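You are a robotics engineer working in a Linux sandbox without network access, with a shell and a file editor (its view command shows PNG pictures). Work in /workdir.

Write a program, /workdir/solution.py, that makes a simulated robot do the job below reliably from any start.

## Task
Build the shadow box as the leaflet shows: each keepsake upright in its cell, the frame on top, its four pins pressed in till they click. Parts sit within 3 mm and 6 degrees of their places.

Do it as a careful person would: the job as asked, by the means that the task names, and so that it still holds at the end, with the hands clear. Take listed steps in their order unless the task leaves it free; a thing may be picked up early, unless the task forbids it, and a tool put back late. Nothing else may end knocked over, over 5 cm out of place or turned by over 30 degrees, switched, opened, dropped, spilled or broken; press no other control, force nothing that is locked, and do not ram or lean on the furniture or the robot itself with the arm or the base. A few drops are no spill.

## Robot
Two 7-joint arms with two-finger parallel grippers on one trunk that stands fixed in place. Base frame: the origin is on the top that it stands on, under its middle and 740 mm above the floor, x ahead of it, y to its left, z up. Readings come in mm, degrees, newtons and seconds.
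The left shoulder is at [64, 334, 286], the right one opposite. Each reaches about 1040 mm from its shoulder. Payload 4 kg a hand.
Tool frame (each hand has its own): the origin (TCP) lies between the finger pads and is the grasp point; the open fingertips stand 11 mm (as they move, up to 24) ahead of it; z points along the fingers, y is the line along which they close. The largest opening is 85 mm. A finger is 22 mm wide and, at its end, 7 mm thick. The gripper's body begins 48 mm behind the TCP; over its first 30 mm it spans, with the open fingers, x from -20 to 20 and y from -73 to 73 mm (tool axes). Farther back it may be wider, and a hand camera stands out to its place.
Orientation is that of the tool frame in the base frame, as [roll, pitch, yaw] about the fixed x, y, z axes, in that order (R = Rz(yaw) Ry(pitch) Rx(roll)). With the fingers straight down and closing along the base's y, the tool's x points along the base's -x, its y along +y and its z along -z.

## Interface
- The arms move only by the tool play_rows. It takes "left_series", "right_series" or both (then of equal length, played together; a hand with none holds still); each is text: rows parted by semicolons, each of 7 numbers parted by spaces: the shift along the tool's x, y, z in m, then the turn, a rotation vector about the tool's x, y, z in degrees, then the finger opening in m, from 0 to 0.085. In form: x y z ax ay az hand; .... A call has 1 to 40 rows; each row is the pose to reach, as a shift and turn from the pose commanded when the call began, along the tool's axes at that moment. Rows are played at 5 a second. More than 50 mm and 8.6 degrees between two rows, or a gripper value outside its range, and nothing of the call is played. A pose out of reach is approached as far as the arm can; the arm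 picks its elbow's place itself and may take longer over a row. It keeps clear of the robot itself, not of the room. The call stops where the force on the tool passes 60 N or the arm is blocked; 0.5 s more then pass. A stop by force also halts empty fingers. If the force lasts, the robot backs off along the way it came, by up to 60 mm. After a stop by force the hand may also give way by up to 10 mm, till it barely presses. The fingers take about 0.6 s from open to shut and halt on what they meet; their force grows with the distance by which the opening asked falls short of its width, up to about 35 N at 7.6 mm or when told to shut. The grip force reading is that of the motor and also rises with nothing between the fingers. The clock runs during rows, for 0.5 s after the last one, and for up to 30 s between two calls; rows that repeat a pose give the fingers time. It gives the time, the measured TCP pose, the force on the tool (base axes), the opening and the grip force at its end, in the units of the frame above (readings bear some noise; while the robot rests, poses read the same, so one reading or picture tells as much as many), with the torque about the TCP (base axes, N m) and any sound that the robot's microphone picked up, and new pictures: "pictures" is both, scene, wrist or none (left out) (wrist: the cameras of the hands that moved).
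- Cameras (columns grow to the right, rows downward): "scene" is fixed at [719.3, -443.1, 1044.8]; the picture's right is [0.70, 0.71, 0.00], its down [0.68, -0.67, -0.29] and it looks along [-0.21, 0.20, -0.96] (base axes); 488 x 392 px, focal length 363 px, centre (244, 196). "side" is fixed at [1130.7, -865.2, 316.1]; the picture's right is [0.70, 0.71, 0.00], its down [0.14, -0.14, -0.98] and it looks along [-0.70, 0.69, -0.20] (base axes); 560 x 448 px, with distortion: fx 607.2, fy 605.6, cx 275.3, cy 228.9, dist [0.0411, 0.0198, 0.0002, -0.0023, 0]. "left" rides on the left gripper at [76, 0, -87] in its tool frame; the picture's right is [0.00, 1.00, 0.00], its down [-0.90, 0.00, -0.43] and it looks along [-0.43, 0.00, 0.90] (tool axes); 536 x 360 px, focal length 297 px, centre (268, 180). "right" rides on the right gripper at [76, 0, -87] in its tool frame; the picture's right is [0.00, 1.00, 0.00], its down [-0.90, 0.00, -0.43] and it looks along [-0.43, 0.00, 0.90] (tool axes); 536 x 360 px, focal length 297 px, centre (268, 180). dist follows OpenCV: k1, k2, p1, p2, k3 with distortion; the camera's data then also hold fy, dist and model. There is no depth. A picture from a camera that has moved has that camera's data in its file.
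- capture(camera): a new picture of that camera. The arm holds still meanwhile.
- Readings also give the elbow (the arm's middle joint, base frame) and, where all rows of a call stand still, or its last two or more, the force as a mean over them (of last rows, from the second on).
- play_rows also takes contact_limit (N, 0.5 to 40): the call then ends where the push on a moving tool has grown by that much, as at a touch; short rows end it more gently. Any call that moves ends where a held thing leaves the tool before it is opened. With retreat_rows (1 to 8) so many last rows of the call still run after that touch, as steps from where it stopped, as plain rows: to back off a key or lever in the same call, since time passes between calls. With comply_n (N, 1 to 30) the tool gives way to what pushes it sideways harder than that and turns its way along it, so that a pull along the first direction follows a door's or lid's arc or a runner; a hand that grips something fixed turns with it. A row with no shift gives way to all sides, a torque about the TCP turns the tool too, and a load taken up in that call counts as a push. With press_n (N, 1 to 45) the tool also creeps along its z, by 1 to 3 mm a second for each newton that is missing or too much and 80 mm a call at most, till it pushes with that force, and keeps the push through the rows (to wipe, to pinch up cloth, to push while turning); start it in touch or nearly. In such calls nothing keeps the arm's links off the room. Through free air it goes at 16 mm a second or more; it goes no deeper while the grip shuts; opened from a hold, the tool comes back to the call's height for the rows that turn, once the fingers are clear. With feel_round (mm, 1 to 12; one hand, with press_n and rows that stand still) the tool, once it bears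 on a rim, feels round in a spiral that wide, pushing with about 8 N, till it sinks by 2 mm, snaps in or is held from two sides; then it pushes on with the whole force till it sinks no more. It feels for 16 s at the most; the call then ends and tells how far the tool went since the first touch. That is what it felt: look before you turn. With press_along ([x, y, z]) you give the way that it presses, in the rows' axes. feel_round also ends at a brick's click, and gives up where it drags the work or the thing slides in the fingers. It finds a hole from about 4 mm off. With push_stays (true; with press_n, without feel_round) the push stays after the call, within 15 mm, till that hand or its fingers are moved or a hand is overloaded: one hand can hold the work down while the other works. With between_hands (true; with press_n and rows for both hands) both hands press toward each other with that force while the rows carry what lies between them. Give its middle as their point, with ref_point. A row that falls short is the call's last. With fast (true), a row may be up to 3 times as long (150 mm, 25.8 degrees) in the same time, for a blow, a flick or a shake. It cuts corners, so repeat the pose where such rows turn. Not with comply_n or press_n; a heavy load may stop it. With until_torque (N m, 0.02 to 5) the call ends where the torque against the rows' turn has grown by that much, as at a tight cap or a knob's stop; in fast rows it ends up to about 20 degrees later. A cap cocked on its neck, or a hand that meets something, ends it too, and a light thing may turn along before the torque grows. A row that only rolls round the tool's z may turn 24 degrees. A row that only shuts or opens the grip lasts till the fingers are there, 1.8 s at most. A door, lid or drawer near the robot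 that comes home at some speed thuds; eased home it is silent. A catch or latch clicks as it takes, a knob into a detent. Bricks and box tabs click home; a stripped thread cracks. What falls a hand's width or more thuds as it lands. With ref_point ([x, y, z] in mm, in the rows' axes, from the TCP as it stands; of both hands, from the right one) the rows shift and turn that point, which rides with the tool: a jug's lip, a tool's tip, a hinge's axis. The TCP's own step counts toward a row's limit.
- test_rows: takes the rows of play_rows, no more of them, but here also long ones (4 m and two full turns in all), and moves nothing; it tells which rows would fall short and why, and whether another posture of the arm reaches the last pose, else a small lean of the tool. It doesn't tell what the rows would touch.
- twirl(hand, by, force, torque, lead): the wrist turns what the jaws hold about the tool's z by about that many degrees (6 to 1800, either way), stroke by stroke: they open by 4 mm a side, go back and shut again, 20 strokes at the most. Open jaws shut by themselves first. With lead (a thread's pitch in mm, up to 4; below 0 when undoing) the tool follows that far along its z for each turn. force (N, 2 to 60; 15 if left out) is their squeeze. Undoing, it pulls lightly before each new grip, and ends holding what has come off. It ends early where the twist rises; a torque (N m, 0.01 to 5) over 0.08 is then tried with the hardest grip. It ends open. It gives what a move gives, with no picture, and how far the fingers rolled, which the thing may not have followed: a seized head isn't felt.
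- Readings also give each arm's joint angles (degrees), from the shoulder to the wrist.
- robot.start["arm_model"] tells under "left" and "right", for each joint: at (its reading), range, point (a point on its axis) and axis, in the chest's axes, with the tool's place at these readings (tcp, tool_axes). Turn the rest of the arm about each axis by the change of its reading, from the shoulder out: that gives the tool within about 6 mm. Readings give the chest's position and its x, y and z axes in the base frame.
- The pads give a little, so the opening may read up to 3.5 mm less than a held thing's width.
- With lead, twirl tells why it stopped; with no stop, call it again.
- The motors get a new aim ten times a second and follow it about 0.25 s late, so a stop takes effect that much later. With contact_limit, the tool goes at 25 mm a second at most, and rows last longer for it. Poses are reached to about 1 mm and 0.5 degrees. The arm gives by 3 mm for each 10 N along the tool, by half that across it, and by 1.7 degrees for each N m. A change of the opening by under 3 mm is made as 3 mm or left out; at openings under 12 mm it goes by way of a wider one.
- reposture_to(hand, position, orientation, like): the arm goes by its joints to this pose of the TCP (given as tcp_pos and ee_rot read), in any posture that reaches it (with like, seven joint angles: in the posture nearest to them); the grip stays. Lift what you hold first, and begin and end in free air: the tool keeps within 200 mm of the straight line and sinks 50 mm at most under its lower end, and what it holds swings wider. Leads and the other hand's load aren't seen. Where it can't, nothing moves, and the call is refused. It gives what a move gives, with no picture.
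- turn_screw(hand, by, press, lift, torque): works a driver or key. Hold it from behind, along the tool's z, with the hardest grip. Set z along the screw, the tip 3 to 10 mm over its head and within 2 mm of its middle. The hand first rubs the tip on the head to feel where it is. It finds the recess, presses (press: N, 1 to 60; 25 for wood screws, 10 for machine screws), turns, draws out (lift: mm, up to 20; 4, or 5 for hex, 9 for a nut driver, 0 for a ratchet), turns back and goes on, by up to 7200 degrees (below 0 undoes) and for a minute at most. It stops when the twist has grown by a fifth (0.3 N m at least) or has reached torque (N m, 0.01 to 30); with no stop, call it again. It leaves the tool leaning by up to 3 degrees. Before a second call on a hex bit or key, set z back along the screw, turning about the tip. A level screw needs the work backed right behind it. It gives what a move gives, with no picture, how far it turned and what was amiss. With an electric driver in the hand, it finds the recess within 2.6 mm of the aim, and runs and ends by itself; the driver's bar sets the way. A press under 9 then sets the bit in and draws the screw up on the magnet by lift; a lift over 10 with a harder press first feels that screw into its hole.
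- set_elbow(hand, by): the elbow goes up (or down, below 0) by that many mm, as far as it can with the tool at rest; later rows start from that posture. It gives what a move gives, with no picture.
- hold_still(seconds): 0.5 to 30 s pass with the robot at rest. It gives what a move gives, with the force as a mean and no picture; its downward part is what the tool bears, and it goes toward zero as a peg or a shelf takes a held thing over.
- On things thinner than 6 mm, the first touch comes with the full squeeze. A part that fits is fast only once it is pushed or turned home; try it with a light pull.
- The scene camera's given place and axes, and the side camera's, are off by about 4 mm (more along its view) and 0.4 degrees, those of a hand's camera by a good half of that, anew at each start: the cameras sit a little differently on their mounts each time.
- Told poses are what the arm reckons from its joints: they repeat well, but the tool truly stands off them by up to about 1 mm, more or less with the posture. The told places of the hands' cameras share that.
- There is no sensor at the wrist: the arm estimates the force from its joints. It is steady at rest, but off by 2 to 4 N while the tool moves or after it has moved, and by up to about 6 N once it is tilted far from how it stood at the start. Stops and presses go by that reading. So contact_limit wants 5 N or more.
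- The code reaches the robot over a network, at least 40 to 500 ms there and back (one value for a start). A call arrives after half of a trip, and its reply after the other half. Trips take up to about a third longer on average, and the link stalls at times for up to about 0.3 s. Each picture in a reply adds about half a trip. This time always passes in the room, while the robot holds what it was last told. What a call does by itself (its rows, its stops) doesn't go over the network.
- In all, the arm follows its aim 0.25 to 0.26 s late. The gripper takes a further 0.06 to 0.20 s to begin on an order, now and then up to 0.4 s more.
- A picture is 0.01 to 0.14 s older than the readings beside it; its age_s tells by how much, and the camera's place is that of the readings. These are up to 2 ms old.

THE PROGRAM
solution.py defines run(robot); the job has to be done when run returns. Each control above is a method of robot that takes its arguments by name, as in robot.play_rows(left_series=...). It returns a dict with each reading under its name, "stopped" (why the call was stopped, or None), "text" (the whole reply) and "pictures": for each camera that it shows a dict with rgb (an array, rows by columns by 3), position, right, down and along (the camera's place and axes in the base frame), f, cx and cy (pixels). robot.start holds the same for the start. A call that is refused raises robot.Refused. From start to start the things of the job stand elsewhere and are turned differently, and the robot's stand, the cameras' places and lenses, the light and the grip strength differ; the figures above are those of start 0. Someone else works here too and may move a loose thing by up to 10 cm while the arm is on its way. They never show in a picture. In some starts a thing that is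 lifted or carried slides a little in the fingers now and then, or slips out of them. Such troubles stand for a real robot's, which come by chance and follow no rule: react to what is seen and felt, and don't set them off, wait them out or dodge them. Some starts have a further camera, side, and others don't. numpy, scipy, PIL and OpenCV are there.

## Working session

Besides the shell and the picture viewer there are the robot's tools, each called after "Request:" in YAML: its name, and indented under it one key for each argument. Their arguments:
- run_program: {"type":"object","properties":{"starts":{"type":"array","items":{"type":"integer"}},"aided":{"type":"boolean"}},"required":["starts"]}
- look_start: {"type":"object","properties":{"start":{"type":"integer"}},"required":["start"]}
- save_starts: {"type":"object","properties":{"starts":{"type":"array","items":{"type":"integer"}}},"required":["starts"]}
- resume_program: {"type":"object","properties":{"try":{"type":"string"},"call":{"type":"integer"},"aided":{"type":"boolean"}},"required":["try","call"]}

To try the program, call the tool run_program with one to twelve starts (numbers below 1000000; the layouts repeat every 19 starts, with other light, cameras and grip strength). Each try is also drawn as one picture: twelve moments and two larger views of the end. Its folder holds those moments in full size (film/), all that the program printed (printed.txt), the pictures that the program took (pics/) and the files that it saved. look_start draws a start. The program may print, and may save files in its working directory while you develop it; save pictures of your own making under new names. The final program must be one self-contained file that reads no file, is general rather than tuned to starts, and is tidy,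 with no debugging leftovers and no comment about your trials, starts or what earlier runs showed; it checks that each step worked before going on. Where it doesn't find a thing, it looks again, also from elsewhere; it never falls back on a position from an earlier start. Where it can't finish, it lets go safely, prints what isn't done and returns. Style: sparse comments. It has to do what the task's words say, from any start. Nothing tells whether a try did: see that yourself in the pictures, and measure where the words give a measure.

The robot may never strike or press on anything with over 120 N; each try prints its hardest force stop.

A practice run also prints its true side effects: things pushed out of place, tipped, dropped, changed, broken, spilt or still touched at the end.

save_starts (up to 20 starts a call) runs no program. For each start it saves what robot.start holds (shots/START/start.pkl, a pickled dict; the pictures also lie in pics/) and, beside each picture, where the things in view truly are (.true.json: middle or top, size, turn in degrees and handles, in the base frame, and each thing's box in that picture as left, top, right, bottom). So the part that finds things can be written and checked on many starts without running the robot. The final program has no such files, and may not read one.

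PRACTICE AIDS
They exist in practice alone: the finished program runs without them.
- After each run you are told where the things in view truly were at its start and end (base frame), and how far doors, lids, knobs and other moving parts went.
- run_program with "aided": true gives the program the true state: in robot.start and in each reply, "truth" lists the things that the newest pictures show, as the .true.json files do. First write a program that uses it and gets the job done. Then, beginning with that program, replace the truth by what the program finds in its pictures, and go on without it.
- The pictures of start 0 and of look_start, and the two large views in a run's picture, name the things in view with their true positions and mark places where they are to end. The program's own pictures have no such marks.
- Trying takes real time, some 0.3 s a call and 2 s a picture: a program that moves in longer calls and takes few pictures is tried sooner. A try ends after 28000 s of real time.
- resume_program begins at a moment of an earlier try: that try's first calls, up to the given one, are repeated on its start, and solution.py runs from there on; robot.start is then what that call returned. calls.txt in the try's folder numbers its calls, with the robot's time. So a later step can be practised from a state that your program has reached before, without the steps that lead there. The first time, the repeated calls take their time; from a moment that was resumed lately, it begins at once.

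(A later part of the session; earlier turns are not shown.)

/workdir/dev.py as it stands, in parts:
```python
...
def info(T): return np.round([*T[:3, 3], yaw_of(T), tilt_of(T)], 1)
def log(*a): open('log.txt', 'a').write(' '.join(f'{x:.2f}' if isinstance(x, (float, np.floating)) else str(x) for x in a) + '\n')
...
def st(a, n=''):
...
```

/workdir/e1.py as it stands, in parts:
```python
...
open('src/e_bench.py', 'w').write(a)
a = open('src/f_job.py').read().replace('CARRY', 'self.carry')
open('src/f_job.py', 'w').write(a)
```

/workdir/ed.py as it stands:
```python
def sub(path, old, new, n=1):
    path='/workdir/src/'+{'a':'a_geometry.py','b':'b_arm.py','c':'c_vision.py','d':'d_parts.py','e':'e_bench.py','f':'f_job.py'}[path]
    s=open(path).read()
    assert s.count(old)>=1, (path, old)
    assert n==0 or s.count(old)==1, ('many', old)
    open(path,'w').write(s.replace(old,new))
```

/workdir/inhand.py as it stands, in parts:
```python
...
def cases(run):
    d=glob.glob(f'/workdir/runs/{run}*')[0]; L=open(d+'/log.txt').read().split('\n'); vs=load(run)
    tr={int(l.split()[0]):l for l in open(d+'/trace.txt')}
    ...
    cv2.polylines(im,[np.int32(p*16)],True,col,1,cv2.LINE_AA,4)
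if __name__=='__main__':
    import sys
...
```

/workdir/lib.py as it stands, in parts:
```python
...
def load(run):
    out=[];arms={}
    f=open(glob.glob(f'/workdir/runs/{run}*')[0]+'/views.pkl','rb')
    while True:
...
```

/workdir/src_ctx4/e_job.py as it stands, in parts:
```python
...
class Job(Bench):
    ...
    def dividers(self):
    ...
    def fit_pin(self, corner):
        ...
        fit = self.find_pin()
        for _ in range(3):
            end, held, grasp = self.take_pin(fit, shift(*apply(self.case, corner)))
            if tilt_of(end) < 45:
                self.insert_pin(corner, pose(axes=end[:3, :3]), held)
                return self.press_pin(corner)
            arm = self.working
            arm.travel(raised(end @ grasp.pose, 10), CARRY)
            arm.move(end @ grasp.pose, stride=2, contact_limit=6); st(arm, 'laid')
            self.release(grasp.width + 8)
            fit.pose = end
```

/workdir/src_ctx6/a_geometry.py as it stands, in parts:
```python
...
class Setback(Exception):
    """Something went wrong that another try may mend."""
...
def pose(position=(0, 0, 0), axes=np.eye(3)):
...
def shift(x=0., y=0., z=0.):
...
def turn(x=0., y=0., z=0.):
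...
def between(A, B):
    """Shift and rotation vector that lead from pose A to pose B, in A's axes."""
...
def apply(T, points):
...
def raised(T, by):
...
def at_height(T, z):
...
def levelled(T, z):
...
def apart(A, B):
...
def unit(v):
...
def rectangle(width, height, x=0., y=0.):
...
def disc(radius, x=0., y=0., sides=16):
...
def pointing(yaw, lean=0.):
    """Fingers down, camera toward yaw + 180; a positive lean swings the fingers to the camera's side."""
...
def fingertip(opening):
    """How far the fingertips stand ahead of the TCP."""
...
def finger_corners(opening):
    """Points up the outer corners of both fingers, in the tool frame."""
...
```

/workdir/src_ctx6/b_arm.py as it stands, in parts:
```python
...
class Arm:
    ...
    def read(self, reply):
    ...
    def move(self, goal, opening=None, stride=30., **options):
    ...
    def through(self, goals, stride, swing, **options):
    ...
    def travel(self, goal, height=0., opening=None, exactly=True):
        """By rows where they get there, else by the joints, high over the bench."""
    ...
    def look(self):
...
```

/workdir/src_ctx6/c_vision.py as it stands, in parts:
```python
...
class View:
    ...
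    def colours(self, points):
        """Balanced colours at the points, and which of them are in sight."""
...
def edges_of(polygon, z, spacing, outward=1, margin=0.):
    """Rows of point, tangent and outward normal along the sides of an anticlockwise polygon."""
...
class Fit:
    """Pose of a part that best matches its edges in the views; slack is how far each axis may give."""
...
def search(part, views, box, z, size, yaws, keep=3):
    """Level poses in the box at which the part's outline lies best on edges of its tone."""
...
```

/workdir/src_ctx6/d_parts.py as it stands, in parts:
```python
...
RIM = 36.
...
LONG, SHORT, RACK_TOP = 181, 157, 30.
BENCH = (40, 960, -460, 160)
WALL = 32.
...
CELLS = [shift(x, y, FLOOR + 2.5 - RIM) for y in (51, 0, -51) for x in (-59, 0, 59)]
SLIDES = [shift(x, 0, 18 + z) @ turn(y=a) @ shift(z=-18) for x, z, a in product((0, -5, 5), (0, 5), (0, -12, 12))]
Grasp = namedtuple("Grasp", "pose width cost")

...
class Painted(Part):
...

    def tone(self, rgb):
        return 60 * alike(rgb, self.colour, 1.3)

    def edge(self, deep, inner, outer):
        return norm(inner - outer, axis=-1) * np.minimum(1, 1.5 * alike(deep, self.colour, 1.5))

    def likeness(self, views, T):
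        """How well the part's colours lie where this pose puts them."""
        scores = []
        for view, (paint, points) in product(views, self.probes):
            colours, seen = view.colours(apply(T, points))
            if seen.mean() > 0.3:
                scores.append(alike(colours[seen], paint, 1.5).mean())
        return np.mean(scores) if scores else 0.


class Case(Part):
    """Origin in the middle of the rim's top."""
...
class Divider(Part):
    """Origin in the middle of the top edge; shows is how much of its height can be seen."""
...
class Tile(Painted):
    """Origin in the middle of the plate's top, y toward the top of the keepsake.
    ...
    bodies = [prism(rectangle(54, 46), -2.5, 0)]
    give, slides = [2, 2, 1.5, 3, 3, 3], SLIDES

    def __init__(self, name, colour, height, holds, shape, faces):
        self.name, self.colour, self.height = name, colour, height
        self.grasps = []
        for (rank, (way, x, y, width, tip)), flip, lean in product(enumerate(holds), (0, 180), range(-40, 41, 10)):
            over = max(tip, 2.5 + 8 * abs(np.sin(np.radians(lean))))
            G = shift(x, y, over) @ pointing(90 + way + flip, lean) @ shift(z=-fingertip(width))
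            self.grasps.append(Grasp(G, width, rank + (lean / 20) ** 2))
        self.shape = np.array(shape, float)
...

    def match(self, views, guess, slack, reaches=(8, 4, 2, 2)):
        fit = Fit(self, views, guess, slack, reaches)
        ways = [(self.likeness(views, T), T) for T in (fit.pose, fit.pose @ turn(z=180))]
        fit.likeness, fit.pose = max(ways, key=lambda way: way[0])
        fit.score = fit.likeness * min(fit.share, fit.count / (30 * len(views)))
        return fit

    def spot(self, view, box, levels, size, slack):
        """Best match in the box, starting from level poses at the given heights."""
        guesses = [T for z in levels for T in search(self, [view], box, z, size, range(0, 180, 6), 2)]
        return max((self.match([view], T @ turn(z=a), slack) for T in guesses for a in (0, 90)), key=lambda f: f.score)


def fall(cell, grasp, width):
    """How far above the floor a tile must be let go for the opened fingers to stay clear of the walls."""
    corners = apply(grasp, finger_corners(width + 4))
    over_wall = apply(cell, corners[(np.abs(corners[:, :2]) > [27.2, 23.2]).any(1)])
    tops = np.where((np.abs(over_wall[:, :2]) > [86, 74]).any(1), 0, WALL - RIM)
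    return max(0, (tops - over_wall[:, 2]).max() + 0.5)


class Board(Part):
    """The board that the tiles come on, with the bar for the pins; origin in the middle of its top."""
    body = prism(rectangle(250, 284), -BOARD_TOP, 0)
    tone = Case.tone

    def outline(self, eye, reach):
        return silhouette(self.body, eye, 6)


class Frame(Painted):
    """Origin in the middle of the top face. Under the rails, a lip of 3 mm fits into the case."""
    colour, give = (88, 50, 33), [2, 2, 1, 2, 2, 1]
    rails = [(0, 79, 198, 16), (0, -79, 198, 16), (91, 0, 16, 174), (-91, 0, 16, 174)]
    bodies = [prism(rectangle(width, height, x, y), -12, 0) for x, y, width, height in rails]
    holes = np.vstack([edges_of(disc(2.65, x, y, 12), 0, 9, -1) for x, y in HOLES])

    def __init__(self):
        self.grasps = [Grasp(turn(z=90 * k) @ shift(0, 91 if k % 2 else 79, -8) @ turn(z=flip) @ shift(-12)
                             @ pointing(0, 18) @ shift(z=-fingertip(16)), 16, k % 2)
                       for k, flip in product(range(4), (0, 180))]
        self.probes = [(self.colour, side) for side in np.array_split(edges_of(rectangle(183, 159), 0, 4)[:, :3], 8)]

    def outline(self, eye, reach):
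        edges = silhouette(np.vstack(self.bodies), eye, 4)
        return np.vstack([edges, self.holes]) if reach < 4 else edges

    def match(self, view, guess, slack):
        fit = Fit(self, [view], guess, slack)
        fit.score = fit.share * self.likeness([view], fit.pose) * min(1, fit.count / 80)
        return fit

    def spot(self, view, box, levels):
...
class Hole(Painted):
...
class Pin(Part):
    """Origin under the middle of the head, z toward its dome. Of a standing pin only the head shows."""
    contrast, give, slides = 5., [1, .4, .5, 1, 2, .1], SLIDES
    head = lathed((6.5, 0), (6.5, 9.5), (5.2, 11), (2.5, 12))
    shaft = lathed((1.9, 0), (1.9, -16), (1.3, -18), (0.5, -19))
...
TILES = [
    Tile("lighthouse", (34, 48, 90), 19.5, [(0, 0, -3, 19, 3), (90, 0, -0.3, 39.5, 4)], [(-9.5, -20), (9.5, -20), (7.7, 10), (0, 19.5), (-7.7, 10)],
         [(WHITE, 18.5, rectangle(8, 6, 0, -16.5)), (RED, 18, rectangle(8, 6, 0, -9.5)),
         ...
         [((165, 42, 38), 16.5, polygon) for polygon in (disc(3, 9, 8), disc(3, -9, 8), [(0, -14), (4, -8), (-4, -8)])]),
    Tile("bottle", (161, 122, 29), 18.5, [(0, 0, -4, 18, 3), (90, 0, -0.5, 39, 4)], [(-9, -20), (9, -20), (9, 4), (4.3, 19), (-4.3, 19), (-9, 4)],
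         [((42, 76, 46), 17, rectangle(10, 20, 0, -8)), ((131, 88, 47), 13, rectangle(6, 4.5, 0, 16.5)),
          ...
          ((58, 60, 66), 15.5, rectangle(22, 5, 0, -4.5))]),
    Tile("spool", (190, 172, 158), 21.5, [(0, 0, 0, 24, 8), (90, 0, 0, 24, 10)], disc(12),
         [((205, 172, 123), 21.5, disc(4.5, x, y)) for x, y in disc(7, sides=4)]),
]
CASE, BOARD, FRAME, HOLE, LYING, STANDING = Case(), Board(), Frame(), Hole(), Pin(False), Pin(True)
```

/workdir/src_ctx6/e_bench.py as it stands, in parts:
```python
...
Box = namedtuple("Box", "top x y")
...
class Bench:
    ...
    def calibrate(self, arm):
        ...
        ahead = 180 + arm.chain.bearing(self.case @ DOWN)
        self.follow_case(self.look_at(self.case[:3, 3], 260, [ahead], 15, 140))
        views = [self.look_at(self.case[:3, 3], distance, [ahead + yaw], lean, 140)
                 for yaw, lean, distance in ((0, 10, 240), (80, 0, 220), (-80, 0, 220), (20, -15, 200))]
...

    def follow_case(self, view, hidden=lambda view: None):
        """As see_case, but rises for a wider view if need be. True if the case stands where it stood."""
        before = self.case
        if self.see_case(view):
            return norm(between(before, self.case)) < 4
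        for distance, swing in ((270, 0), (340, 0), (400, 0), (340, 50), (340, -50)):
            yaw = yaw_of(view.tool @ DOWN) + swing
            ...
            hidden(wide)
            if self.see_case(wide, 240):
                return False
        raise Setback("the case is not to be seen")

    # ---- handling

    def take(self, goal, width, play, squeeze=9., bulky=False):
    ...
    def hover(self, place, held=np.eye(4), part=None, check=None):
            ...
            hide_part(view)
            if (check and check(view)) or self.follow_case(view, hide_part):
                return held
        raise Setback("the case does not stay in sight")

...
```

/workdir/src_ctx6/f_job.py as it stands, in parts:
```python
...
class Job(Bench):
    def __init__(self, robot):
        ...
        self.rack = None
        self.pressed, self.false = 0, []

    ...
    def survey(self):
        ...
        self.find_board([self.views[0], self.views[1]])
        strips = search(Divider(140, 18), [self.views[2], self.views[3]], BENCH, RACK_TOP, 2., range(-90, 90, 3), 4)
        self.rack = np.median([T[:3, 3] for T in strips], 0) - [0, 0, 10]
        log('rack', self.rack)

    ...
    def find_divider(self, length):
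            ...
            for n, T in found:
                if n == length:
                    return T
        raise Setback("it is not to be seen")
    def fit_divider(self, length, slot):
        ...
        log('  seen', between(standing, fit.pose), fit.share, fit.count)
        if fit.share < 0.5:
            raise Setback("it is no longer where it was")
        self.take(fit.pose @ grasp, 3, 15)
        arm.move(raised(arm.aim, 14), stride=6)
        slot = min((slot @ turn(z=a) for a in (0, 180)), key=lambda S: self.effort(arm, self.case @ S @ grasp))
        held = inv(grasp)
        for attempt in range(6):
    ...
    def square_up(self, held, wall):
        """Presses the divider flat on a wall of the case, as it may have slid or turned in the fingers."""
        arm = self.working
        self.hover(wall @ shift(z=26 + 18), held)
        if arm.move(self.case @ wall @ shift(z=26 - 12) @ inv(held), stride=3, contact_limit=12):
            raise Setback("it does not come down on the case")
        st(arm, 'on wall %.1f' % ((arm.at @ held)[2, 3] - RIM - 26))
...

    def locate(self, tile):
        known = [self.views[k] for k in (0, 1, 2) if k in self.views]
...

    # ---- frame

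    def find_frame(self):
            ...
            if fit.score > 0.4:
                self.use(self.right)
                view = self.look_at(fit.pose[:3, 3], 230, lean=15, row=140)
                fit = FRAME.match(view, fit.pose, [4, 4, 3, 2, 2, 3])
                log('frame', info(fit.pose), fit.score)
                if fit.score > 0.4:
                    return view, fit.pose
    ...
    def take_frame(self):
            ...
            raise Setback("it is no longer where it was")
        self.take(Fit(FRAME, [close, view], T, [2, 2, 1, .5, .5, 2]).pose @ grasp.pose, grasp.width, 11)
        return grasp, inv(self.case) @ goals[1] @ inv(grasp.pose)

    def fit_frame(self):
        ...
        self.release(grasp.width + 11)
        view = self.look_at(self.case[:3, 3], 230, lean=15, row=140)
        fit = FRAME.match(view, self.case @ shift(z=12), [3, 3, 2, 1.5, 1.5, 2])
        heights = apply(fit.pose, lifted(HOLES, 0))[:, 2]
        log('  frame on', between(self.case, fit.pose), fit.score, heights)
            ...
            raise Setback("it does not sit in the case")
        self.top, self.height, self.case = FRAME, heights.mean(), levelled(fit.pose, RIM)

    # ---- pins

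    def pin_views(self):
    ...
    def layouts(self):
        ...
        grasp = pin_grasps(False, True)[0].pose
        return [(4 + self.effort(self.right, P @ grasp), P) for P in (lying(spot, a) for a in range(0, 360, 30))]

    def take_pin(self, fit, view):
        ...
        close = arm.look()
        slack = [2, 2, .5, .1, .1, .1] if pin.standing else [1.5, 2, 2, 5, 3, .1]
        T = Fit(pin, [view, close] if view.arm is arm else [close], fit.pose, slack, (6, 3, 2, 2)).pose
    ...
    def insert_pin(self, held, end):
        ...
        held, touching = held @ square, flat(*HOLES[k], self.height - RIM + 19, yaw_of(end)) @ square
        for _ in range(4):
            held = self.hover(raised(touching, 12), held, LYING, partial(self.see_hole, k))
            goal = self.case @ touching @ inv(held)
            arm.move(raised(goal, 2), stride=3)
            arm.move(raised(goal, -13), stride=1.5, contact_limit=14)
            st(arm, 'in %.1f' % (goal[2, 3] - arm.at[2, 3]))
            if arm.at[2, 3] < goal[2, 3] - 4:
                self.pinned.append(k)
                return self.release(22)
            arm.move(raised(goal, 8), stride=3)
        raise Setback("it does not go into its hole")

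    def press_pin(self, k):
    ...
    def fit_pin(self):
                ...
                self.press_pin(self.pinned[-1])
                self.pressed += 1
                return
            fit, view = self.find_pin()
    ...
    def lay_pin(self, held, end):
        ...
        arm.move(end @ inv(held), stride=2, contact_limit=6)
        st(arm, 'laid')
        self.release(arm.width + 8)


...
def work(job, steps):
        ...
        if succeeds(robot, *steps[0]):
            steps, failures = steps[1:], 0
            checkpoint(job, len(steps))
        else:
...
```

View /workdir/v/a.png

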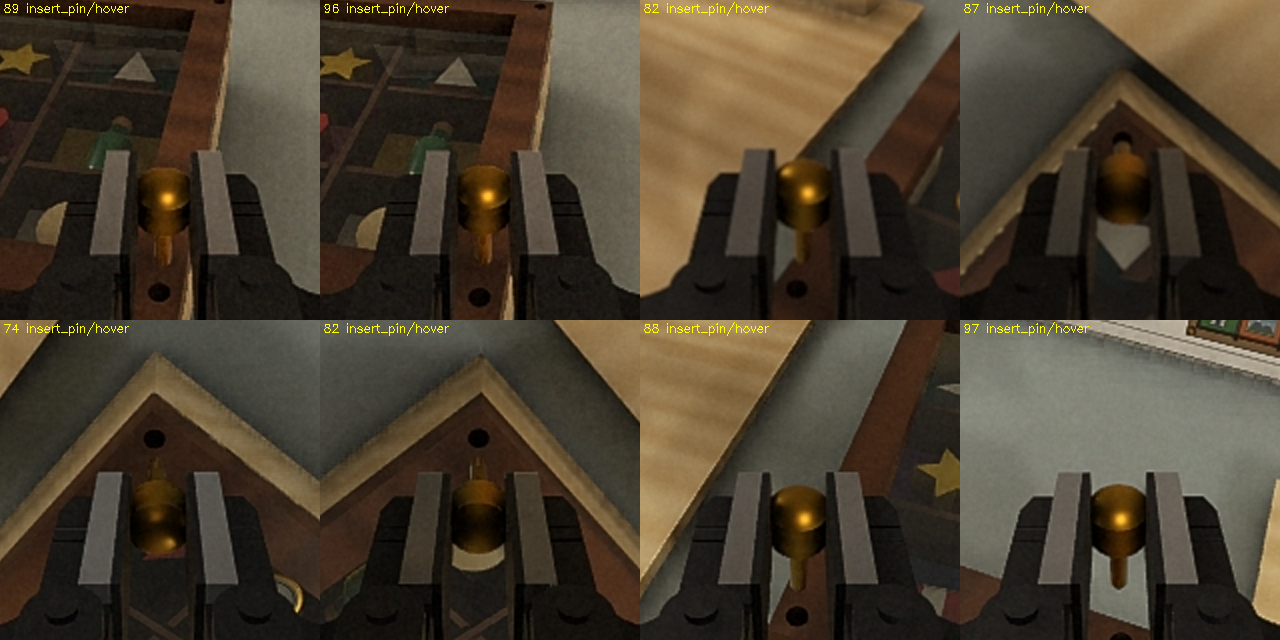

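```bash
cd /workdir && cat > e2.py <<'EOF'
from ed import sub
# ---- parts
sub('d','''    def tone(self, rgb):
        return -np.minimum(rgb[..., 1], 120)

''','''    def tone(self, rgb):
        return -np.minimum(rgb[..., 1], 120)

    def in_hand(self, view, held):
        fits = [Fit(self, [view], view.tool @ held @ shift(x), self.give) for x in (0, -6, 6, -12, 12)]
        return max(fits, key=lambda f: f.count * f.share)


class Rack(Part):
    """The four dividers as they come, side by side."""
    tone = Divider.tone

    def outline(self, eye, reach):
        return np.vstack([edges_of(rectangle(150, 7, 0, y), 0, 4) for y in (-49.5, -16.5, 16.5, 49.5)])

''')
sub('d','''    give, slides = [2, 2, 1.5, 3, 3, 3], SLIDES

    def __init__(self, name''','''    give, slides = [2, 2, 1.5, 3, 3, 3], SLIDES
    squeeze, heel = 9., 0.

    def __init__(self, name''')
sub('d','''            over = max(tip, 2.5 + 8 * abs(np.sin(np.radians(lean))))
            G = shift(x, y, over) @ pointing(90 + way + flip, lean) @ shift(z=-fingertip(width))
''','''            over = max(tip, 1 + 8 * abs(np.sin(np.radians(lean))))
            G = (shift(x, y, over) @ pointing(90 + way + flip) @ shift(self.heel * np.sign(lean))
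                 @ turn(y=lean) @ shift(z=-fingertip(width)))
''')
sub('d','''    def match(self, views, guess, slack, reaches=(8, 4, 2, 2)):
        fit = Fit(self, views, guess, slack, reaches)
        ways = [(self.likeness(views, T), T) for T in (fit.pose, fit.pose @ turn(z=180))]
        fit.likeness, fit.pose = max(ways, key=lambda way: way[0])
''','''    def likest(self, views, poses):
        """The likeness and the pose that suits the keepsake's colours best, allowing for a small shift."""
        def likeness(T):
            return max(self.likeness(views, T @ shift(x, y)) for x, y in np.vstack([(0, 0), disc(1.7, sides=6)]))

        return max(((likeness(T), T) for T in poses), key=lambda way: way[0])

    def both_ways(self, T):
        return [T, T @ turn(z=180)]

    def match(self, views, guess, slack):
        fit = Fit(self, views, guess, slack)
        fit.likeness, fit.pose = self.likest(views, self.both_ways(fit.pose))
''')
sub('d','''    def spot(self, view, box, levels, size, slack):
        """Best match in the box, starting from level poses at the given heights."""
        guesses = [T for z in levels for T in search(self, [view], box, z, size, range(0, 180, 6), 2)]
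        return max((self.match([view], T @ turn(z=a), slack) for T in guesses for a in (0, 90)), key=lambda f: f.score)


def fall(cell, grasp, width):
    """How far above the floor a tile must be let go for the opened fingers to stay clear of the walls."""
    corners = apply(grasp, finger_corners(width + 4))
    over_wall = apply(cell, corners[(np.abs(corners[:, :2]) > [27.2, 23.2]).any(1)])
    tops = np.where((np.abs(over_wall[:, :2]) > [86, 74]).any(1), 0, WALL - RIM)
    return max(0, (tops - over_wall[:, 2]).max() + 0.5)
''','''    def spot(self, view, box, levels, size, slack):
        """Matches in the box, starting from level poses at the given heights."""
        guesses = [T for z in levels for T in search(self, [view], box, z, size, range(0, 180, 6), 2)]
        return [self.match([view], T @ turn(z=a), slack) for T in guesses for a in (0, 90)]

    def in_cell(self, view, cell):
        """Likeness and pose of the tile, flat on the cell's floor or leaning on one of its walls."""
        poses = [cell]
        for k, angle in product(range(4), (24, 34)):
            half = 27 if k % 2 else 23
            edge = turn(z=90 * k) @ shift(0, half + 1.5, 2 * half * np.sin(np.radians(angle)) - 2.5)
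            poses.append(cell @ edge @ turn(angle) @ shift(0, -half, 2.5) @ turn(z=-90 * k))
        return self.likest([view], [way for T in poses for way in self.both_ways(T)])


class Spool(Tile):
    """It has no top, and its thin flanges bear only a light grip that takes in both of them."""
    squeeze, heel = 1.4, 6.5

    def both_ways(self, T):
        return [T]


def fouling(cell, tool, opening):
    """How far the tool, in the case's axes, must rise for its fingers to clear the walls round the cell."""
    corners = apply(tool, finger_corners(opening))
    over_wall = corners[(np.abs(corners[:, :2] - cell[:2, 3]) > [27.2, 23.2]).any(1)]
    tops = np.where((np.abs(over_wall[:, :2]) > [86, 74]).any(1), 0, WALL - RIM)
    return max(0, (tops - over_wall[:, 2]).max() + 0.5)


def entry(cell, toward, height, tilt):
    """A tile with one corner dipped, shifted toward the cell's outer corner and so high over the dividers."""
    x, y = np.where(cell[:2, 3] < 0, -1, 1)
    corner = shift(27 * x, 23 * y, -2.5)
    return (at_height(cell, WALL - RIM + 2.5 + height) @ shift(x * toward, y * toward)
            @ corner @ turn(-y * tilt, x * tilt) @ inv(corner))
''')
sub('d','[(0, 0, -3, 19, 3), (90, 0, -0.3, 39.5, 4)]','[(0, 0, -8, 19, 1), (90, 0, -0.3, 39.5, 4)]')
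sub('d','[(0, 0, -4, 18, 3), (90, 0, -0.5, 39, 4)]','[(0, 0, -4, 18, 1), (90, 0, -0.5, 39, 4)]')
sub('d','''    Tile("spool", (190, 172, 158), 21.5, [(0, 0, 0, 24, 8), (90, 0, 0, 24, 10)], disc(12),
         [(''','''    Spool("spool", (190, 172, 158), 21.5, [(0, 0, 0, 24, 1), (90, 0, 0, 24, 1)], disc(12),
          [(''')
sub('d','''    def match(self, view, guess, slack):
        fit = Fit(self, [view], guess, slack)
''','''    def match(self, view, guess, slack):
        """Level, unless a tilt suits the picture clearly better."""
        level = Fit(self, [view], levelled(guess, guess[2, 3]), np.multiply(slack, [1, 1, 1, .1, .1, 1]))
        fit = max(level, Fit(self, [view], guess, slack), key=lambda f: f.count * (1.1 if f is level else 1))
''')
sub('d','''    contrast, give, slides = 5., [1, .4, .5, 1, 2, .1], SLIDES
''','''    contrast, give = 5., [.7, .4, .5, 1, 2, .1]
    slides = [shift(0.8 * s, 0, 18 + 0.6 * s) @ turn(y=a) @ shift(z=-18) for s, a in product((0, -4, 4), (0, -12, 12))]
''')
sub('d','''SLIDES = [shift(x, 0, 18 + z) @ turn(y=a) @ shift(z=-18) for x, z, a in product((0, -5, 5), (0, 5), (0, -12, 12))]
''','')
sub('d','''    give, slides = [2, 2, 1.5, 3, 3, 3], SLIDES
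    squeeze, heel = 9., 0.
''','''    give, squeeze, heel = [2, 2, 1.5, 3, 3, 3], 9., 0.
    slides = [shift(x, 0, 18 + z) @ turn(y=a) @ shift(z=-18) for x, z, a in product((0, -5, 5), (0, 5), (0, -12, 12))]
''')
sub('d','CASE, BOARD, FRAME, HOLE, LYING, STANDING = Case(), Board(), Frame(), Hole(), Pin(False), Pin(True)',
 'CASE, BOARD, RACK, FRAME, HOLE, LYING, STANDING = Case(), Board(), Rack(), Frame(), Hole(), Pin(False), Pin(True)')

# ---- bench
sub('e','''        """As see_case, but rises for a wider view if need be. True if the case stands where it stood."""
        before = self.case
        if self.see_case(view):
            return norm(between(before, self.case)) < 4
        for''','''        """Finds the case anew in wider views than this one."""
        for''')
sub('e','def follow_case(self, view, hidden=lambda view: None):','def regain_case(self, view, hidden=lambda view: None):')
sub('e','''            if self.see_case(wide, 240):
                return False
''','''            if self.see_case(wide, 240):
                return
''')
sub('e','''        self.follow_case(self.look_at(self.case[:3, 3], 260, [ahead], 15, 140))
''','''        self.look_at_case(260, [ahead])
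''')
sub('e','''    # ---- handling
''','''    def look_at_case(self, distance, yaws=range(0, 360, 30)):
        view = self.look_at(self.case[:3, 3], distance, yaws, 15, 140)
        if not self.see_case(view):
            self.regain_case(view)
            view = self.look_at(self.case[:3, 3], distance, yaws, 15, 140)
        return view

    # ---- handling
''')
sub('e','''        arm = self.working
        for _ in range(5):
            goal = self.case @ place @ inv(held)
''','''        arm, steady = self.working, False
        for _ in range(5):
            before, goal = self.case, self.case @ place @ inv(held)
''')
sub('e','''            if (check and check(view)) or self.follow_case(view, hide_part):
                return held
''','''            if not ((check and check(view)) or self.see_case(view) or steady):
                self.regain_case(view, hide_part)
                steady = norm(between(before, self.case)) < 2
            elif norm(between(before, self.case)) < 4:
                return held
''')

# ---- job
sub('f','''        strips = search(Divider(140, 18), [self.views[2], self.views[3]], BENCH, RACK_TOP, 2., range(-90, 90, 3), 4)
        self.rack = np.median([T[:3, 3] for T in strips], 0) - [0, 0, 10]
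''','''        racks = search(RACK, [self.views[2], self.views[3]], BENCH, RACK_TOP - 8, 2., range(-90, 90, 3))
        self.rack = np.median([T[:3, 3] for T in racks], 0)
''')
sub('f','''                if n == length:
''','''                if n == length and not covers(Box(self.case, 99, 87), T[:3, 3]):
''')
sub('f','''        if fit.share < 0.5:
            raise Setback("it is no longer where it was")
        self.take(fit.pose @ grasp, 3, 15)
        arm.move(raised(arm.aim, 14), stride=6)
        slot = min((slot @ turn(z=a) for a in (0, 180)), key=lambda S: self.effort(arm, self.case @ S @ grasp))
''','''        if fit.share < 0.35:
            raise Setback("it is no longer where it was")
        self.take(fit.pose @ grasp, 3, 15, bulky=True)
        arm.move(raised(arm.aim, 14), stride=6)
        slot = min((slot @ turn(z=a) for a in (0, 180)),
                   key=lambda S: self.effort(arm, self.case @ S @ grasp) + abs(between(standing, self.case @ S)[5]) / 180)
''')
s=open('src/f_job.py').read()
a,b=s.index('    def locate(self, tile):'),s.index('    # ---- frame')
s=s[:a]+'''    def best_of(self, fits):
        """The best match of a tile; one that would float in the air counts for less."""
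        for fit in fits:
            gap = min(p[2] - self.level(p) for p in apply(fit.pose, Tile.bodies[0]))
            fit.score /= 1 + (max(0, gap - 3) / 4) ** 2
        return max(fits, key=lambda f: f.score)

    def locate(self, tile):
        """From the views at hand, or else in the free cells and then all over the bench."""
        slack = [5, 5, 1, 1, 1, 8]
        fits = [fit for k in (0, 1, 2) if k in self.views for fit in tile.spot(self.views[k], BENCH, [9], 2., slack)]
        if fits and (fit := self.best_of(fits)).score > 0.25:
            log('  located', info(fit.pose), fit.score)
            return fit.pose
        self.use(self.right)
        view = self.look_at_case(230)
        likeness, T = max((tile.in_cell(view, self.case @ cell) for cell in CELLS[TILES.index(tile):]), key=lambda way: way[0])
        log('  in a cell', info(T), likeness)
        if likeness > 0.7:
            return T
        for view in chain([view], self.scan()):
            fit = self.best_of(tile.spot(view, BENCH, [9, 36], 2., slack))
            log('  located', info(fit.pose), fit.score)
            if fit.score > 0.25:
                return fit.pose
        raise Setback("it is not to be seen")

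    def plan_tile(self, tile, T, cell):
        """The grasp, by either arm, that takes the tile and sets it in its cell with the least effort."""
        options = []
        for arm, grasp in product((self.right, self.left), tile.grasps):
            goals = [P @ grasp.pose for P in (T, self.case @ entry(cell, 0, 0, 10), self.case @ cell)]
            cost = grasp.cost + 0.5 * (arm is self.left) + 0.3 * (arm is not self.working) + self.effort(arm, goals[0])
            if cost < np.inf:
                cost += self.clash(goals[0], grasp.width + 8) + fouling(cell, cell @ grasp.pose, grasp.width + 4) / 10
                options.append((cost + max(self.effort(arm, goal) for goal in goals[1:]), arm, grasp, goals))
        return self.choose(options)[0]

    def see_tile(self, tile, T):
        """The tile's pose in a fresh view from close by, where it was last seen at T."""
        view, slack = self.working.look(), [3, 3, 4, 8, 8, 6]
        self.mask(view, T[:3, 3])
        fit = self.best_of([tile.match([view], T, slack)])
        if fit.score < 0.6:
            fit = self.best_of([tile.match([view], T, slack)] + tile.spot(view, around(T, 70), [T[2, 3] - 5, T[2, 3] + 3], 1., slack))
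        log('  seen', info(fit.pose), fit.score, fit.likeness, fit.share)
        if fit.score > 0.25:
            return fit.pose @ turn(z=180 * (isinstance(tile, Spool) and abs(between(T, fit.pose)[5]) > 90))
        if self.level(T[:3, 3]) == RIM and tile.likest([view], [T])[0] > 0.6:
            return T
        raise Setback("it is no longer where it was")

    def take_tile(self, tile, T, cell):
        for _ in range(5):
            grasp = self.plan_tile(tile, T, cell)
            arm, over = self.working, raised(T @ grasp.pose, 35)
            arm.travel(over, self.carry if apart(over, arm.aim) > 30 else 0, 70)
            before, T = T, self.see_tile(tile, T)
            change = between(before, T)
            if norm(change[:3]) < 5 and norm(change[3:]) < 5:
                play = next((play for play in (12, 8) if self.clash(T @ grasp.pose, grasp.width + play) == 0), 5)
                self.take(T @ grasp.pose, grasp.width, play, tile.squeeze)
                return grasp
        raise Setback("its place cannot be made out")

    def set_tile(self, tile, cell, grasp):
        """One corner dips into the cell and slides into the cell's corner; the tile is levelled there and lowered."""
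        def tool(place, opening=grasp.width):
            T = place @ inv(held)
            return self.case @ raised(T, fouling(cell, T, opening))

        arm, held = self.working, inv(grasp.pose)
        for _ in range(5):
            held = self.hover(entry(cell, -3.5, 13, 10), held, tile)
            arm.move(tool(entry(cell, -3.5, 3, 10)), stride=3)
            arm.through([tool(entry(cell, *stop)) for stop in ((-3.5, -6.5, 10), (3.5, -6.5, 10), (2, -6.5, 10), (2, -7, 0))], 1.5, 2)
            st(arm, 'entered')
            if arm.at[2, 3] - arm.aim[2, 3] < 2:
                low = at_height(entry(cell, 2, 0, 0), cell[2, 3] + 0.5) @ inv(held)
                drop = fouling(cell, raised(cell, 0.5) @ inv(held), grasp.width + 4)
                goal = self.case @ raised(low, min(drop, 16))
                arm.move(goal, stride=3, contact_limit=6)
                st(arm, 'down %.0f, short by %.1f' % (drop, arm.at[2, 3] - goal[2, 3]))
                if (arm.at @ held)[2, 3] < max(WALL - 12, (goal @ held)[2, 3] + 3):
                    return self.release(grasp.width + 4)
            arm.move(raised(arm.aim, 22), stride=3)
        raise Setback("it does not go into its cell")

    def inspect(self, tile, cell):
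        """The pose in which the tile has come to rest in its cell."""
        view = self.look_at((self.case @ cell)[:3, 3], 170)
        if not self.see_case(view):
            self.regain_case(view)
            view = self.look_at((self.case @ cell)[:3, 3], 170)
        likeness, T = tile.in_cell(view, self.case @ cell)
        log('  rests', between(self.case @ cell, T), likeness)
        if likeness < 0.6:
            raise Setback("it does not lie in its cell")
        return T

    def fit_tile(self, tile, cell):
        def seated(T):
            return any(norm(between(self.case @ cell, way)) < 6 for way in Tile.both_ways(tile, T)[:1 + isinstance(tile, Spool)])

        T = self.locate(tile)
        for _ in range(3):
            if not seated(T):
                self.set_tile(tile, cell, self.take_tile(tile, T, cell))
            T = self.inspect(tile, cell)
            if seated(T):
                return
        raise Setback("it does not lie flat in its cell")

'''+s[b:]
open('src/f_job.py','w').write(s)
sub('f','''view = self.look_at(fit.pose[:3, 3], 230, lean=15, row=140)''','''view = self.look_at(fit.pose[:3, 3], 265, lean=15, row=140)''')
sub('f','''grasp.width, 11)
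        return grasp''','''grasp.width, 11, bulky=True)
        return grasp''')
sub('f','''        view = self.look_at(self.case[:3, 3], 230, lean=15, row=140)
        fit = FRAME.match(view, self.case @ shift(z=12), [3, 3, 2, 1.5, 1.5, 2])
''','''        view = self.look_at(self.case[:3, 3], 250, lean=15, row=140)
        fit = FRAME.match(view, self.case @ shift(z=12), [3, 3, 2, 1.5, 1.5, 2])
''')
sub('f','''levelled(fit.pose, RIM)

    # ---- pins''','''levelled(fit.pose, RIM)
        self.carry = 120.

    # ---- pins''')
sub('f','''        self.use(self.right)
        view = self.look_at(self.case[:3, 3], 200, lean=15, row=140)
        self.see_case(view)
        yield view
''','''        self.use(self.right)
        yield self.look_at_case(200)
''')
sub('f','[1.5, 2, 2, 5, 3, .1]','[.5, 2, 2, 5, 3, .1]')
sub('f','return [(4 + self.effort(','return [(4 + 6 * self.laid + self.effort(')
sub('f','self.pressed, self.false = 0, []','self.pressed, self.laid, self.false = 0, 0, []')
sub('f','''                self.pressed += 1
''','''                self.pressed, self.laid = self.pressed + 1, 0
''')
sub('f','''        st(arm, 'laid')
''','''        st(arm, 'laid')
        self.laid += 1
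''')
sub('f','''        for _ in range(4):
            held = self.hover(raised(touching, 12), held, LYING, partial(self.see_hole, k))
            goal = self.case @ touching @ inv(held)
            arm.move(raised(goal, 2), stride=3)
            arm.move(raised(goal, -13), stride=1.5, contact_limit=14)
            st(arm, 'in %.1f' % (goal[2, 3] - arm.at[2, 3]))
            if arm.at[2, 3] < goal[2, 3] - 4:
                self.pinned.append(k)
                return self.release(22)
            arm.move(raised(goal, 8), stride=3)
        raise Setback("it does not go into its hole")
''','''        for _ in range(3):
            held = self.hover(raised(touching, 17), held, LYING, partial(self.see_hole, k))
            if self.feel_for_hole(self.case @ touching @ inv(held), held):
                self.pinned.append(k)
                return self.release(22)
        raise Setback("it does not go into its hole")

    def feel_for_hole(self, goal, held):
        """One camera leaves the tip's distance in doubt; where the tip misses, the height of the touch settles it."""
        def sinks(T):
            arm.move(raised(T, 5), stride=4)
            arm.move(raised(T, -6), stride=1.2, contact_limit=7)
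            st(arm, 'peck %.1f' % (T[2, 3] - arm.at[2, 3]))
            return arm.at[2, 3] < T[2, 3] - 4.5

        arm = self.working
        sight = apply(goal @ held, (0, 0, -19)) - apply(goal, arm.mount[:3, 3])
        x, y = unit(sight[:2])
        for along, across in ((0, 0), (0, 0), (2.2, 0), (-2.2, 0), (0, 2.2), (0, -2.2), (4.4, 0), (-4.4, 0)):
            T = shift(x * along - y * across, y * along + x * across) @ goal
            if sinks(T):
                arm.move(raised(T, -13), stride=1.5, contact_limit=12)
                st(arm, 'in %.1f' % (T[2, 3] - arm.at[2, 3]))
                return True
            if along == across == 0:
                goal = shift(*sight * (arm.at[2, 3] + 0.7 - goal[2, 3]) / sight[2]) @ goal
            arm.move(raised(arm.aim, 5), stride=3)
        return False
''')
sub('f','''            steps, failures = steps[1:], 0
''','''            steps, failures, job.failed, job.planned = steps[1:], 0, [], []
''')
EOF
python3 e2.py && python3 build.py dev.py && cat > t10.py <<'EOF'
from lib import *
import re,time
for d in sorted(glob.glob('runs/034*')):
    run=d[5:]; L=open(d+'/log.txt').read().split('\n'); vs=None
    name=None
    for l in L:
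        if l.startswith('STEP'): name=l.split()[2]
        m=re.match(r'\s+#(\d+) seated',l)
        if m:
            vs=vs or load(run+'/') ; v=vs[int(m.group(1))]
            tile=[t for t in TILES if t.name==name][0]; cell=CELLS[TILES.index(tile)]
            cps=sorted(glob.glob(d+'/cp_*.pkl'),key=lambda p:int(re.search(r'cp_(\d+)',p).group(1)))
            want=13-TILES.index(tile)
            p=d+f'/cp_{want}.pkl'
            if p not in cps: p=d+f'/cp_{want+1}.pkl'
            case=pickle.load(open(p,'rb'))[1]['case']
            f=Fit(CASE,[v],levelled(case,RIM),[3,3,.7,.05,.05,2]); case=f.pose
            t=time.time(); k,T=tile.in_cell(v,case@cell); t=time.time()-t
            print(run,name,m.group(1),round(k,2),between(case@cell,T).round(),'flat %.2f flip %.2f'%(tile.likest([v],[case@cell])[0],tile.likest([v],[case@cell@turn(z=180)])[0]),round(t,2))
EOF
sed -i "s#glob.glob(f'/workdir/runs/{run}\*')\[0\]+'/views.pkl'#sorted(glob.glob(f'/workdir/runs/{run.rstrip(\"/\")}*'),key=len)[0]+'/views.pkl'#" lib.py && python3 t10.py
```

```text
034_start13 lighthouse 34 0.12 [  0.   2.   9.   0. -37. 176.] flat 0.07 flip 0.09 0.13
034_start14 lighthouse 33 0.95 [ 0.  0. -0.  0. -0. -0.] flat 0.95 flip 0.20 0.08
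034_start14 star 36 0.84 [ 0.  0.  0.  0. -0. -0.] flat 0.84 flip 0.18 0.07
034_start14 boat 39 0.95 [ 0. -0.  0.  0.  0. -0.] flat 0.95 flip 0.40 0.05
034_start14 compass 42 0.65 [  0.  -2.   9. -24.   0.  -0.] flat 0.63 flip 0.40 0.07
034_start14 heart 45 0.94 [ 0.  0.  0.  0.  0. -0.] flat 0.94 flip 0.33 0.04
034_start14 bottle 54 0.84 [  0.  -2.   9. -24.   0.  -0.] flat 0.84 flip 0.22 0.04
034_start14 house 57 0.9 [ 0.  0.  0. -0. -0. -0.] flat 0.90 flip 0.33 0.06
034_start14 photo 60 0.93 [ 0. -0.  0.  0.  0. -0.] flat 0.93 flip 0.22 0.06
034_start14 spool 65 0.97 [ 0.  0.  0. -0. -0.  0.] flat 0.97 flip 0.97 0.05
034_start19 lighthouse 34 0.96 [-0.  0.  0. -0.  0.  0.] flat 0.96 flip 0.15 0.1
034_start19 star 43 0.86 [ 0.  0.  0.  0. -0. -0.] flat 0.86 flip 0.28 0.08
034_start3 lighthouse 38 0.88 [-0.  0.  0. -0.  0. -0.] flat 0.88 flip 0.21 0.06
034_start3 star 41 0.81 [ 0.  0.  0. -0.  0. -0.] flat 0.81 flip 0.25 0.08
034_start3 boat 44 0.94 [  3.   0.  11.  -0. -24.  -0.] flat 0.94 flip 0.39 0.04
034_start3 compass 50 0.75 [ -0.   0.   0.   0.   0. 180.] flat 0.40 flip 0.75 0.06
034_start5 lighthouse 37 0.9 [ -0.  -4.  12. -34.   0.  -0.] flat 0.63 flip 0.49 0.06
034_start5 star 41 0.84 [ 0.  0.  0. -0.  0.  0.] flat 0.84 flip 0.17 0.07
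034_start5 boat 45 0.94 [-0. -0.  0.  0. -0. -0.] flat 0.94 flip 0.41 0.03
034_start5 compass 49 0.79 [ 0.  0.  0. -0.  0.  0.] flat 0.79 flip 0.41 0.06
034_start5 heart 53 0.9 [ 0. -0.  0. -0.  0.  0.] flat 0.90 flip 0.24 0.04
034_start5 bottle 57 0.82 [-0.  0.  0.  0. -0. -0.] flat 0.82 flip 0.23 0.05
034_start5 house 61 0.85 [ 0.  0.  0.  0. -0.  0.] flat 0.85 flip 0.33 0.05
034_start5 photo 65 0.86 [  3.   0.  11.  -0. -24.   0.] flat 0.86 flip 0.22 0.05
034_start5 spool 69 0.99 [ 0.  0.  0. -0. -0. -0.] flat 0.99 flip 0.99 0.03
034_start6 lighthouse 34 0.94 [-3.  0. 11.  0. 24. -0.] flat 0.93 flip 0.17 0.07
034_start6 star 40 0.79 [-3.  0. 11.  0. 24. -0.] flat 0.77 flip 0.56 0.07
034_start6 boat 44 0.92 [ 0.  0.  0. -0.  0.  0.] flat 0.92 flip 0.40 0.05
034_start6 compass 47 0.79 [ 0.  0.  0. -0.  0. -0.] flat 0.79 flip 0.41 0.07
034_start6 heart 50 0.93 [ 0.  0.  0. -0. -0. -0.] flat 0.93 flip 0.37 0.04
034_start6 bottle 54 0.82 [ -0.  -2.   9. -24.   0.  -0.] flat 0.82 flip 0.23 0.04
034_start6 house 57 0.86 [ 0.  0.  0.  0.  0. -0.] flat 0.86 flip 0.33 0.04
034_start6 photo 60 0.73 [  3.   0.  11.  -0. -24.  -0.] flat 0.70 flip 0.21 0.04
034_start6 spool 63 0.74 [ 0. -0. -0.  0.  0.  0.] flat 0.74 flip 0.74 0.03
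034_start8 lighthouse 35 0.94 [0. 0. 0. 0. 0. 0.] flat 0.94 flip 0.29 0.07
034_start8 star 39 0.78 [ 0. -0. -0. -0.  0.  0.] flat 0.78 flip 0.18 0.06
```

```bash
cd /workdir && cat > t11.py <<'EOF'
from lib import *
import re,time
def samples(pat='runs/034*'):
  for d in sorted(glob.glob(pat)):
    run=d[5:]; L=open(d+'/log.txt').read().split('\n'); vs=None
    name=None
    for l in L:
        if l.startswith('STEP'): name=l.split()[2]
        m=re.match(r'\s+#(\d+) (seated|inspect)',l)
        if m:
            vs=vs or load(run+'/') ; v=vs[int(m.group(1))]
            tile=[t for t in TILES if t.name==name][0]; cell=CELLS[TILES.index(tile)]
            cps=glob.glob(d+'/cp_*.pkl')
            want=13-TILES.index(tile)
            p=d+f'/cp_{want}.pkl'
            if p not in cps: p=d+f'/cp_{want+1}.pkl'
            case=pickle.load(open(p,'rb'))[1]['case']
            f=Fit(CASE,[v],levelled(case,RIM),[3,3,.7,.05,.05,2]); case=f.pose
            yield run,tile,int(m.group(1)),v,case@cell
if __name__=='__main__':
  rows=[]
  for run,tile,k,v,cell in samples():
    out=[]
    for j in range(4):
        half=27 if j%2 else 23
        pts=[(x,half-d,0) for x in (-19,-17,-15,-13,13,15,17,19) for d in (2.5,3.5,4.5)]
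        c,seen=v.colours(apply(cell@turn(z=90*j),pts)); out.append(np.median(c,0).round().astype(int).tolist())
    rows.append((TILES.index(tile),f'{run} {tile.name} {k} {out}'))
  for r in sorted(rows): print(r[1])
EOF
python3 t11.py
```

```text
034_start13 lighthouse 34 [[64, 47, 28], [60, 44, 27], [55, 44, 27], [54, 42, 27]]
034_start14 lighthouse 33 [[14, 17, 28], [14, 18, 30], [11, 14, 25], [12, 15, 26]]
034_start19 lighthouse 34 [[13, 15, 24], [15, 18, 27], [5, 7, 13], [7, 9, 18]]
034_start3 lighthouse 38 [[10, 12, 21], [10, 14, 23], [6, 8, 14], [3, 4, 8]]
034_start5 lighthouse 37 [[51, 38, 25], [33, 30, 27], [20, 27, 48], [19, 21, 27]]
034_start6 lighthouse 34 [[14, 17, 27], [12, 14, 22], [9, 11, 18], [9, 11, 20]]
034_start8 lighthouse 35 [[12, 14, 25], [12, 15, 26], [6, 8, 15], [4, 5, 11]]
034_start14 star 36 [[25, 15, 23], [20, 11, 19], [17, 9, 16], [21, 12, 21]]
034_start19 star 43 [[29, 17, 27], [26, 16, 25], [21, 11, 20], [19, 11, 20]]
034_start3 star 41 [[20, 11, 20], [14, 7, 14], [18, 10, 18], [15, 7, 15]]
034_start5 star 41 [[22, 12, 20], [21, 11, 19], [19, 9, 16], [13, 6, 11]]
034_start6 star 40 [[53, 32, 59], [30, 19, 23], [50, 39, 27], [48, 34, 35]]
034_start8 star 39 [[25, 15, 23], [24, 13, 23], [21, 12, 21], [17, 9, 17]]
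034_start14 boat 39 [[14, 30, 24], [9, 21, 18], [6, 15, 12], [12, 26, 20]]
034_start3 boat 44 [[10, 22, 18], [9, 22, 19], [6, 15, 14], [6, 16, 13]]
034_start5 boat 45 [[13, 25, 20], [11, 23, 20], [7, 16, 13], [8, 16, 13]]
034_start6 boat 44 [[13, 26, 21], [11, 24, 21], [9, 21, 17], [8, 18, 15]]
034_start14 compass 42 [[10, 8, 7], [11, 9, 7], [6, 6, 4], [9, 7, 7]]
034_start3 compass 50 [[9, 7, 6], [9, 7, 5], [7, 7, 6], [4, 3, 3]]
034_start5 compass 49 [[10, 8, 7], [12, 10, 8], [7, 6, 5], [3, 3, 3]]
034_start6 compass 47 [[9, 7, 6], [10, 8, 6], [8, 6, 6], [5, 4, 4]]
034_start14 heart 45 [[55, 25, 26], [54, 25, 27], [40, 17, 18], [54, 24, 25]]
034_start5 heart 53 [[49, 23, 24], [51, 24, 26], [44, 21, 22], [30, 13, 15]]
034_start6 heart 50 [[51, 24, 25], [51, 24, 25], [53, 25, 26], [38, 18, 19]]
034_start14 bottle 54 [[66, 45, 10], [65, 46, 11], [45, 32, 7], [60, 42, 11]]
034_start5 bottle 57 [[53, 36, 8], [52, 36, 8], [41, 28, 6], [41, 28, 5]]
034_start6 bottle 54 [[59, 41, 9], [57, 39, 9], [45, 31, 6], [48, 32, 6]]
034_start14 house 57 [[10, 18, 7], [14, 20, 9], [16, 24, 9], [17, 26, 11]]
034_start5 house 61 [[14, 22, 9], [15, 23, 9], [12, 20, 8], [6, 9, 3]]
034_start6 house 57 [[14, 24, 9], [16, 25, 9], [13, 22, 9], [7, 13, 4]]
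034_start14 photo 60 [[32, 10, 3], [31, 11, 2], [51, 21, 7], [49, 19, 6]]
034_start5 photo 65 [[51, 20, 7], [46, 18, 6], [42, 17, 6], [31, 11, 4]]
034_start6 photo 60 [[53, 21, 7], [50, 20, 7], [54, 22, 7], [36, 13, 4]]
034_start14 spool 65 [[71, 59, 48], [73, 62, 51], [67, 56, 44], [72, 60, 46]]
034_start5 spool 69 [[58, 48, 40], [53, 45, 37], [56, 47, 38], [46, 38, 30]]
034_start6 spool 63 [[106, 92, 79], [38, 31, 24], [44, 32, 21], [75, 60, 45]]
```

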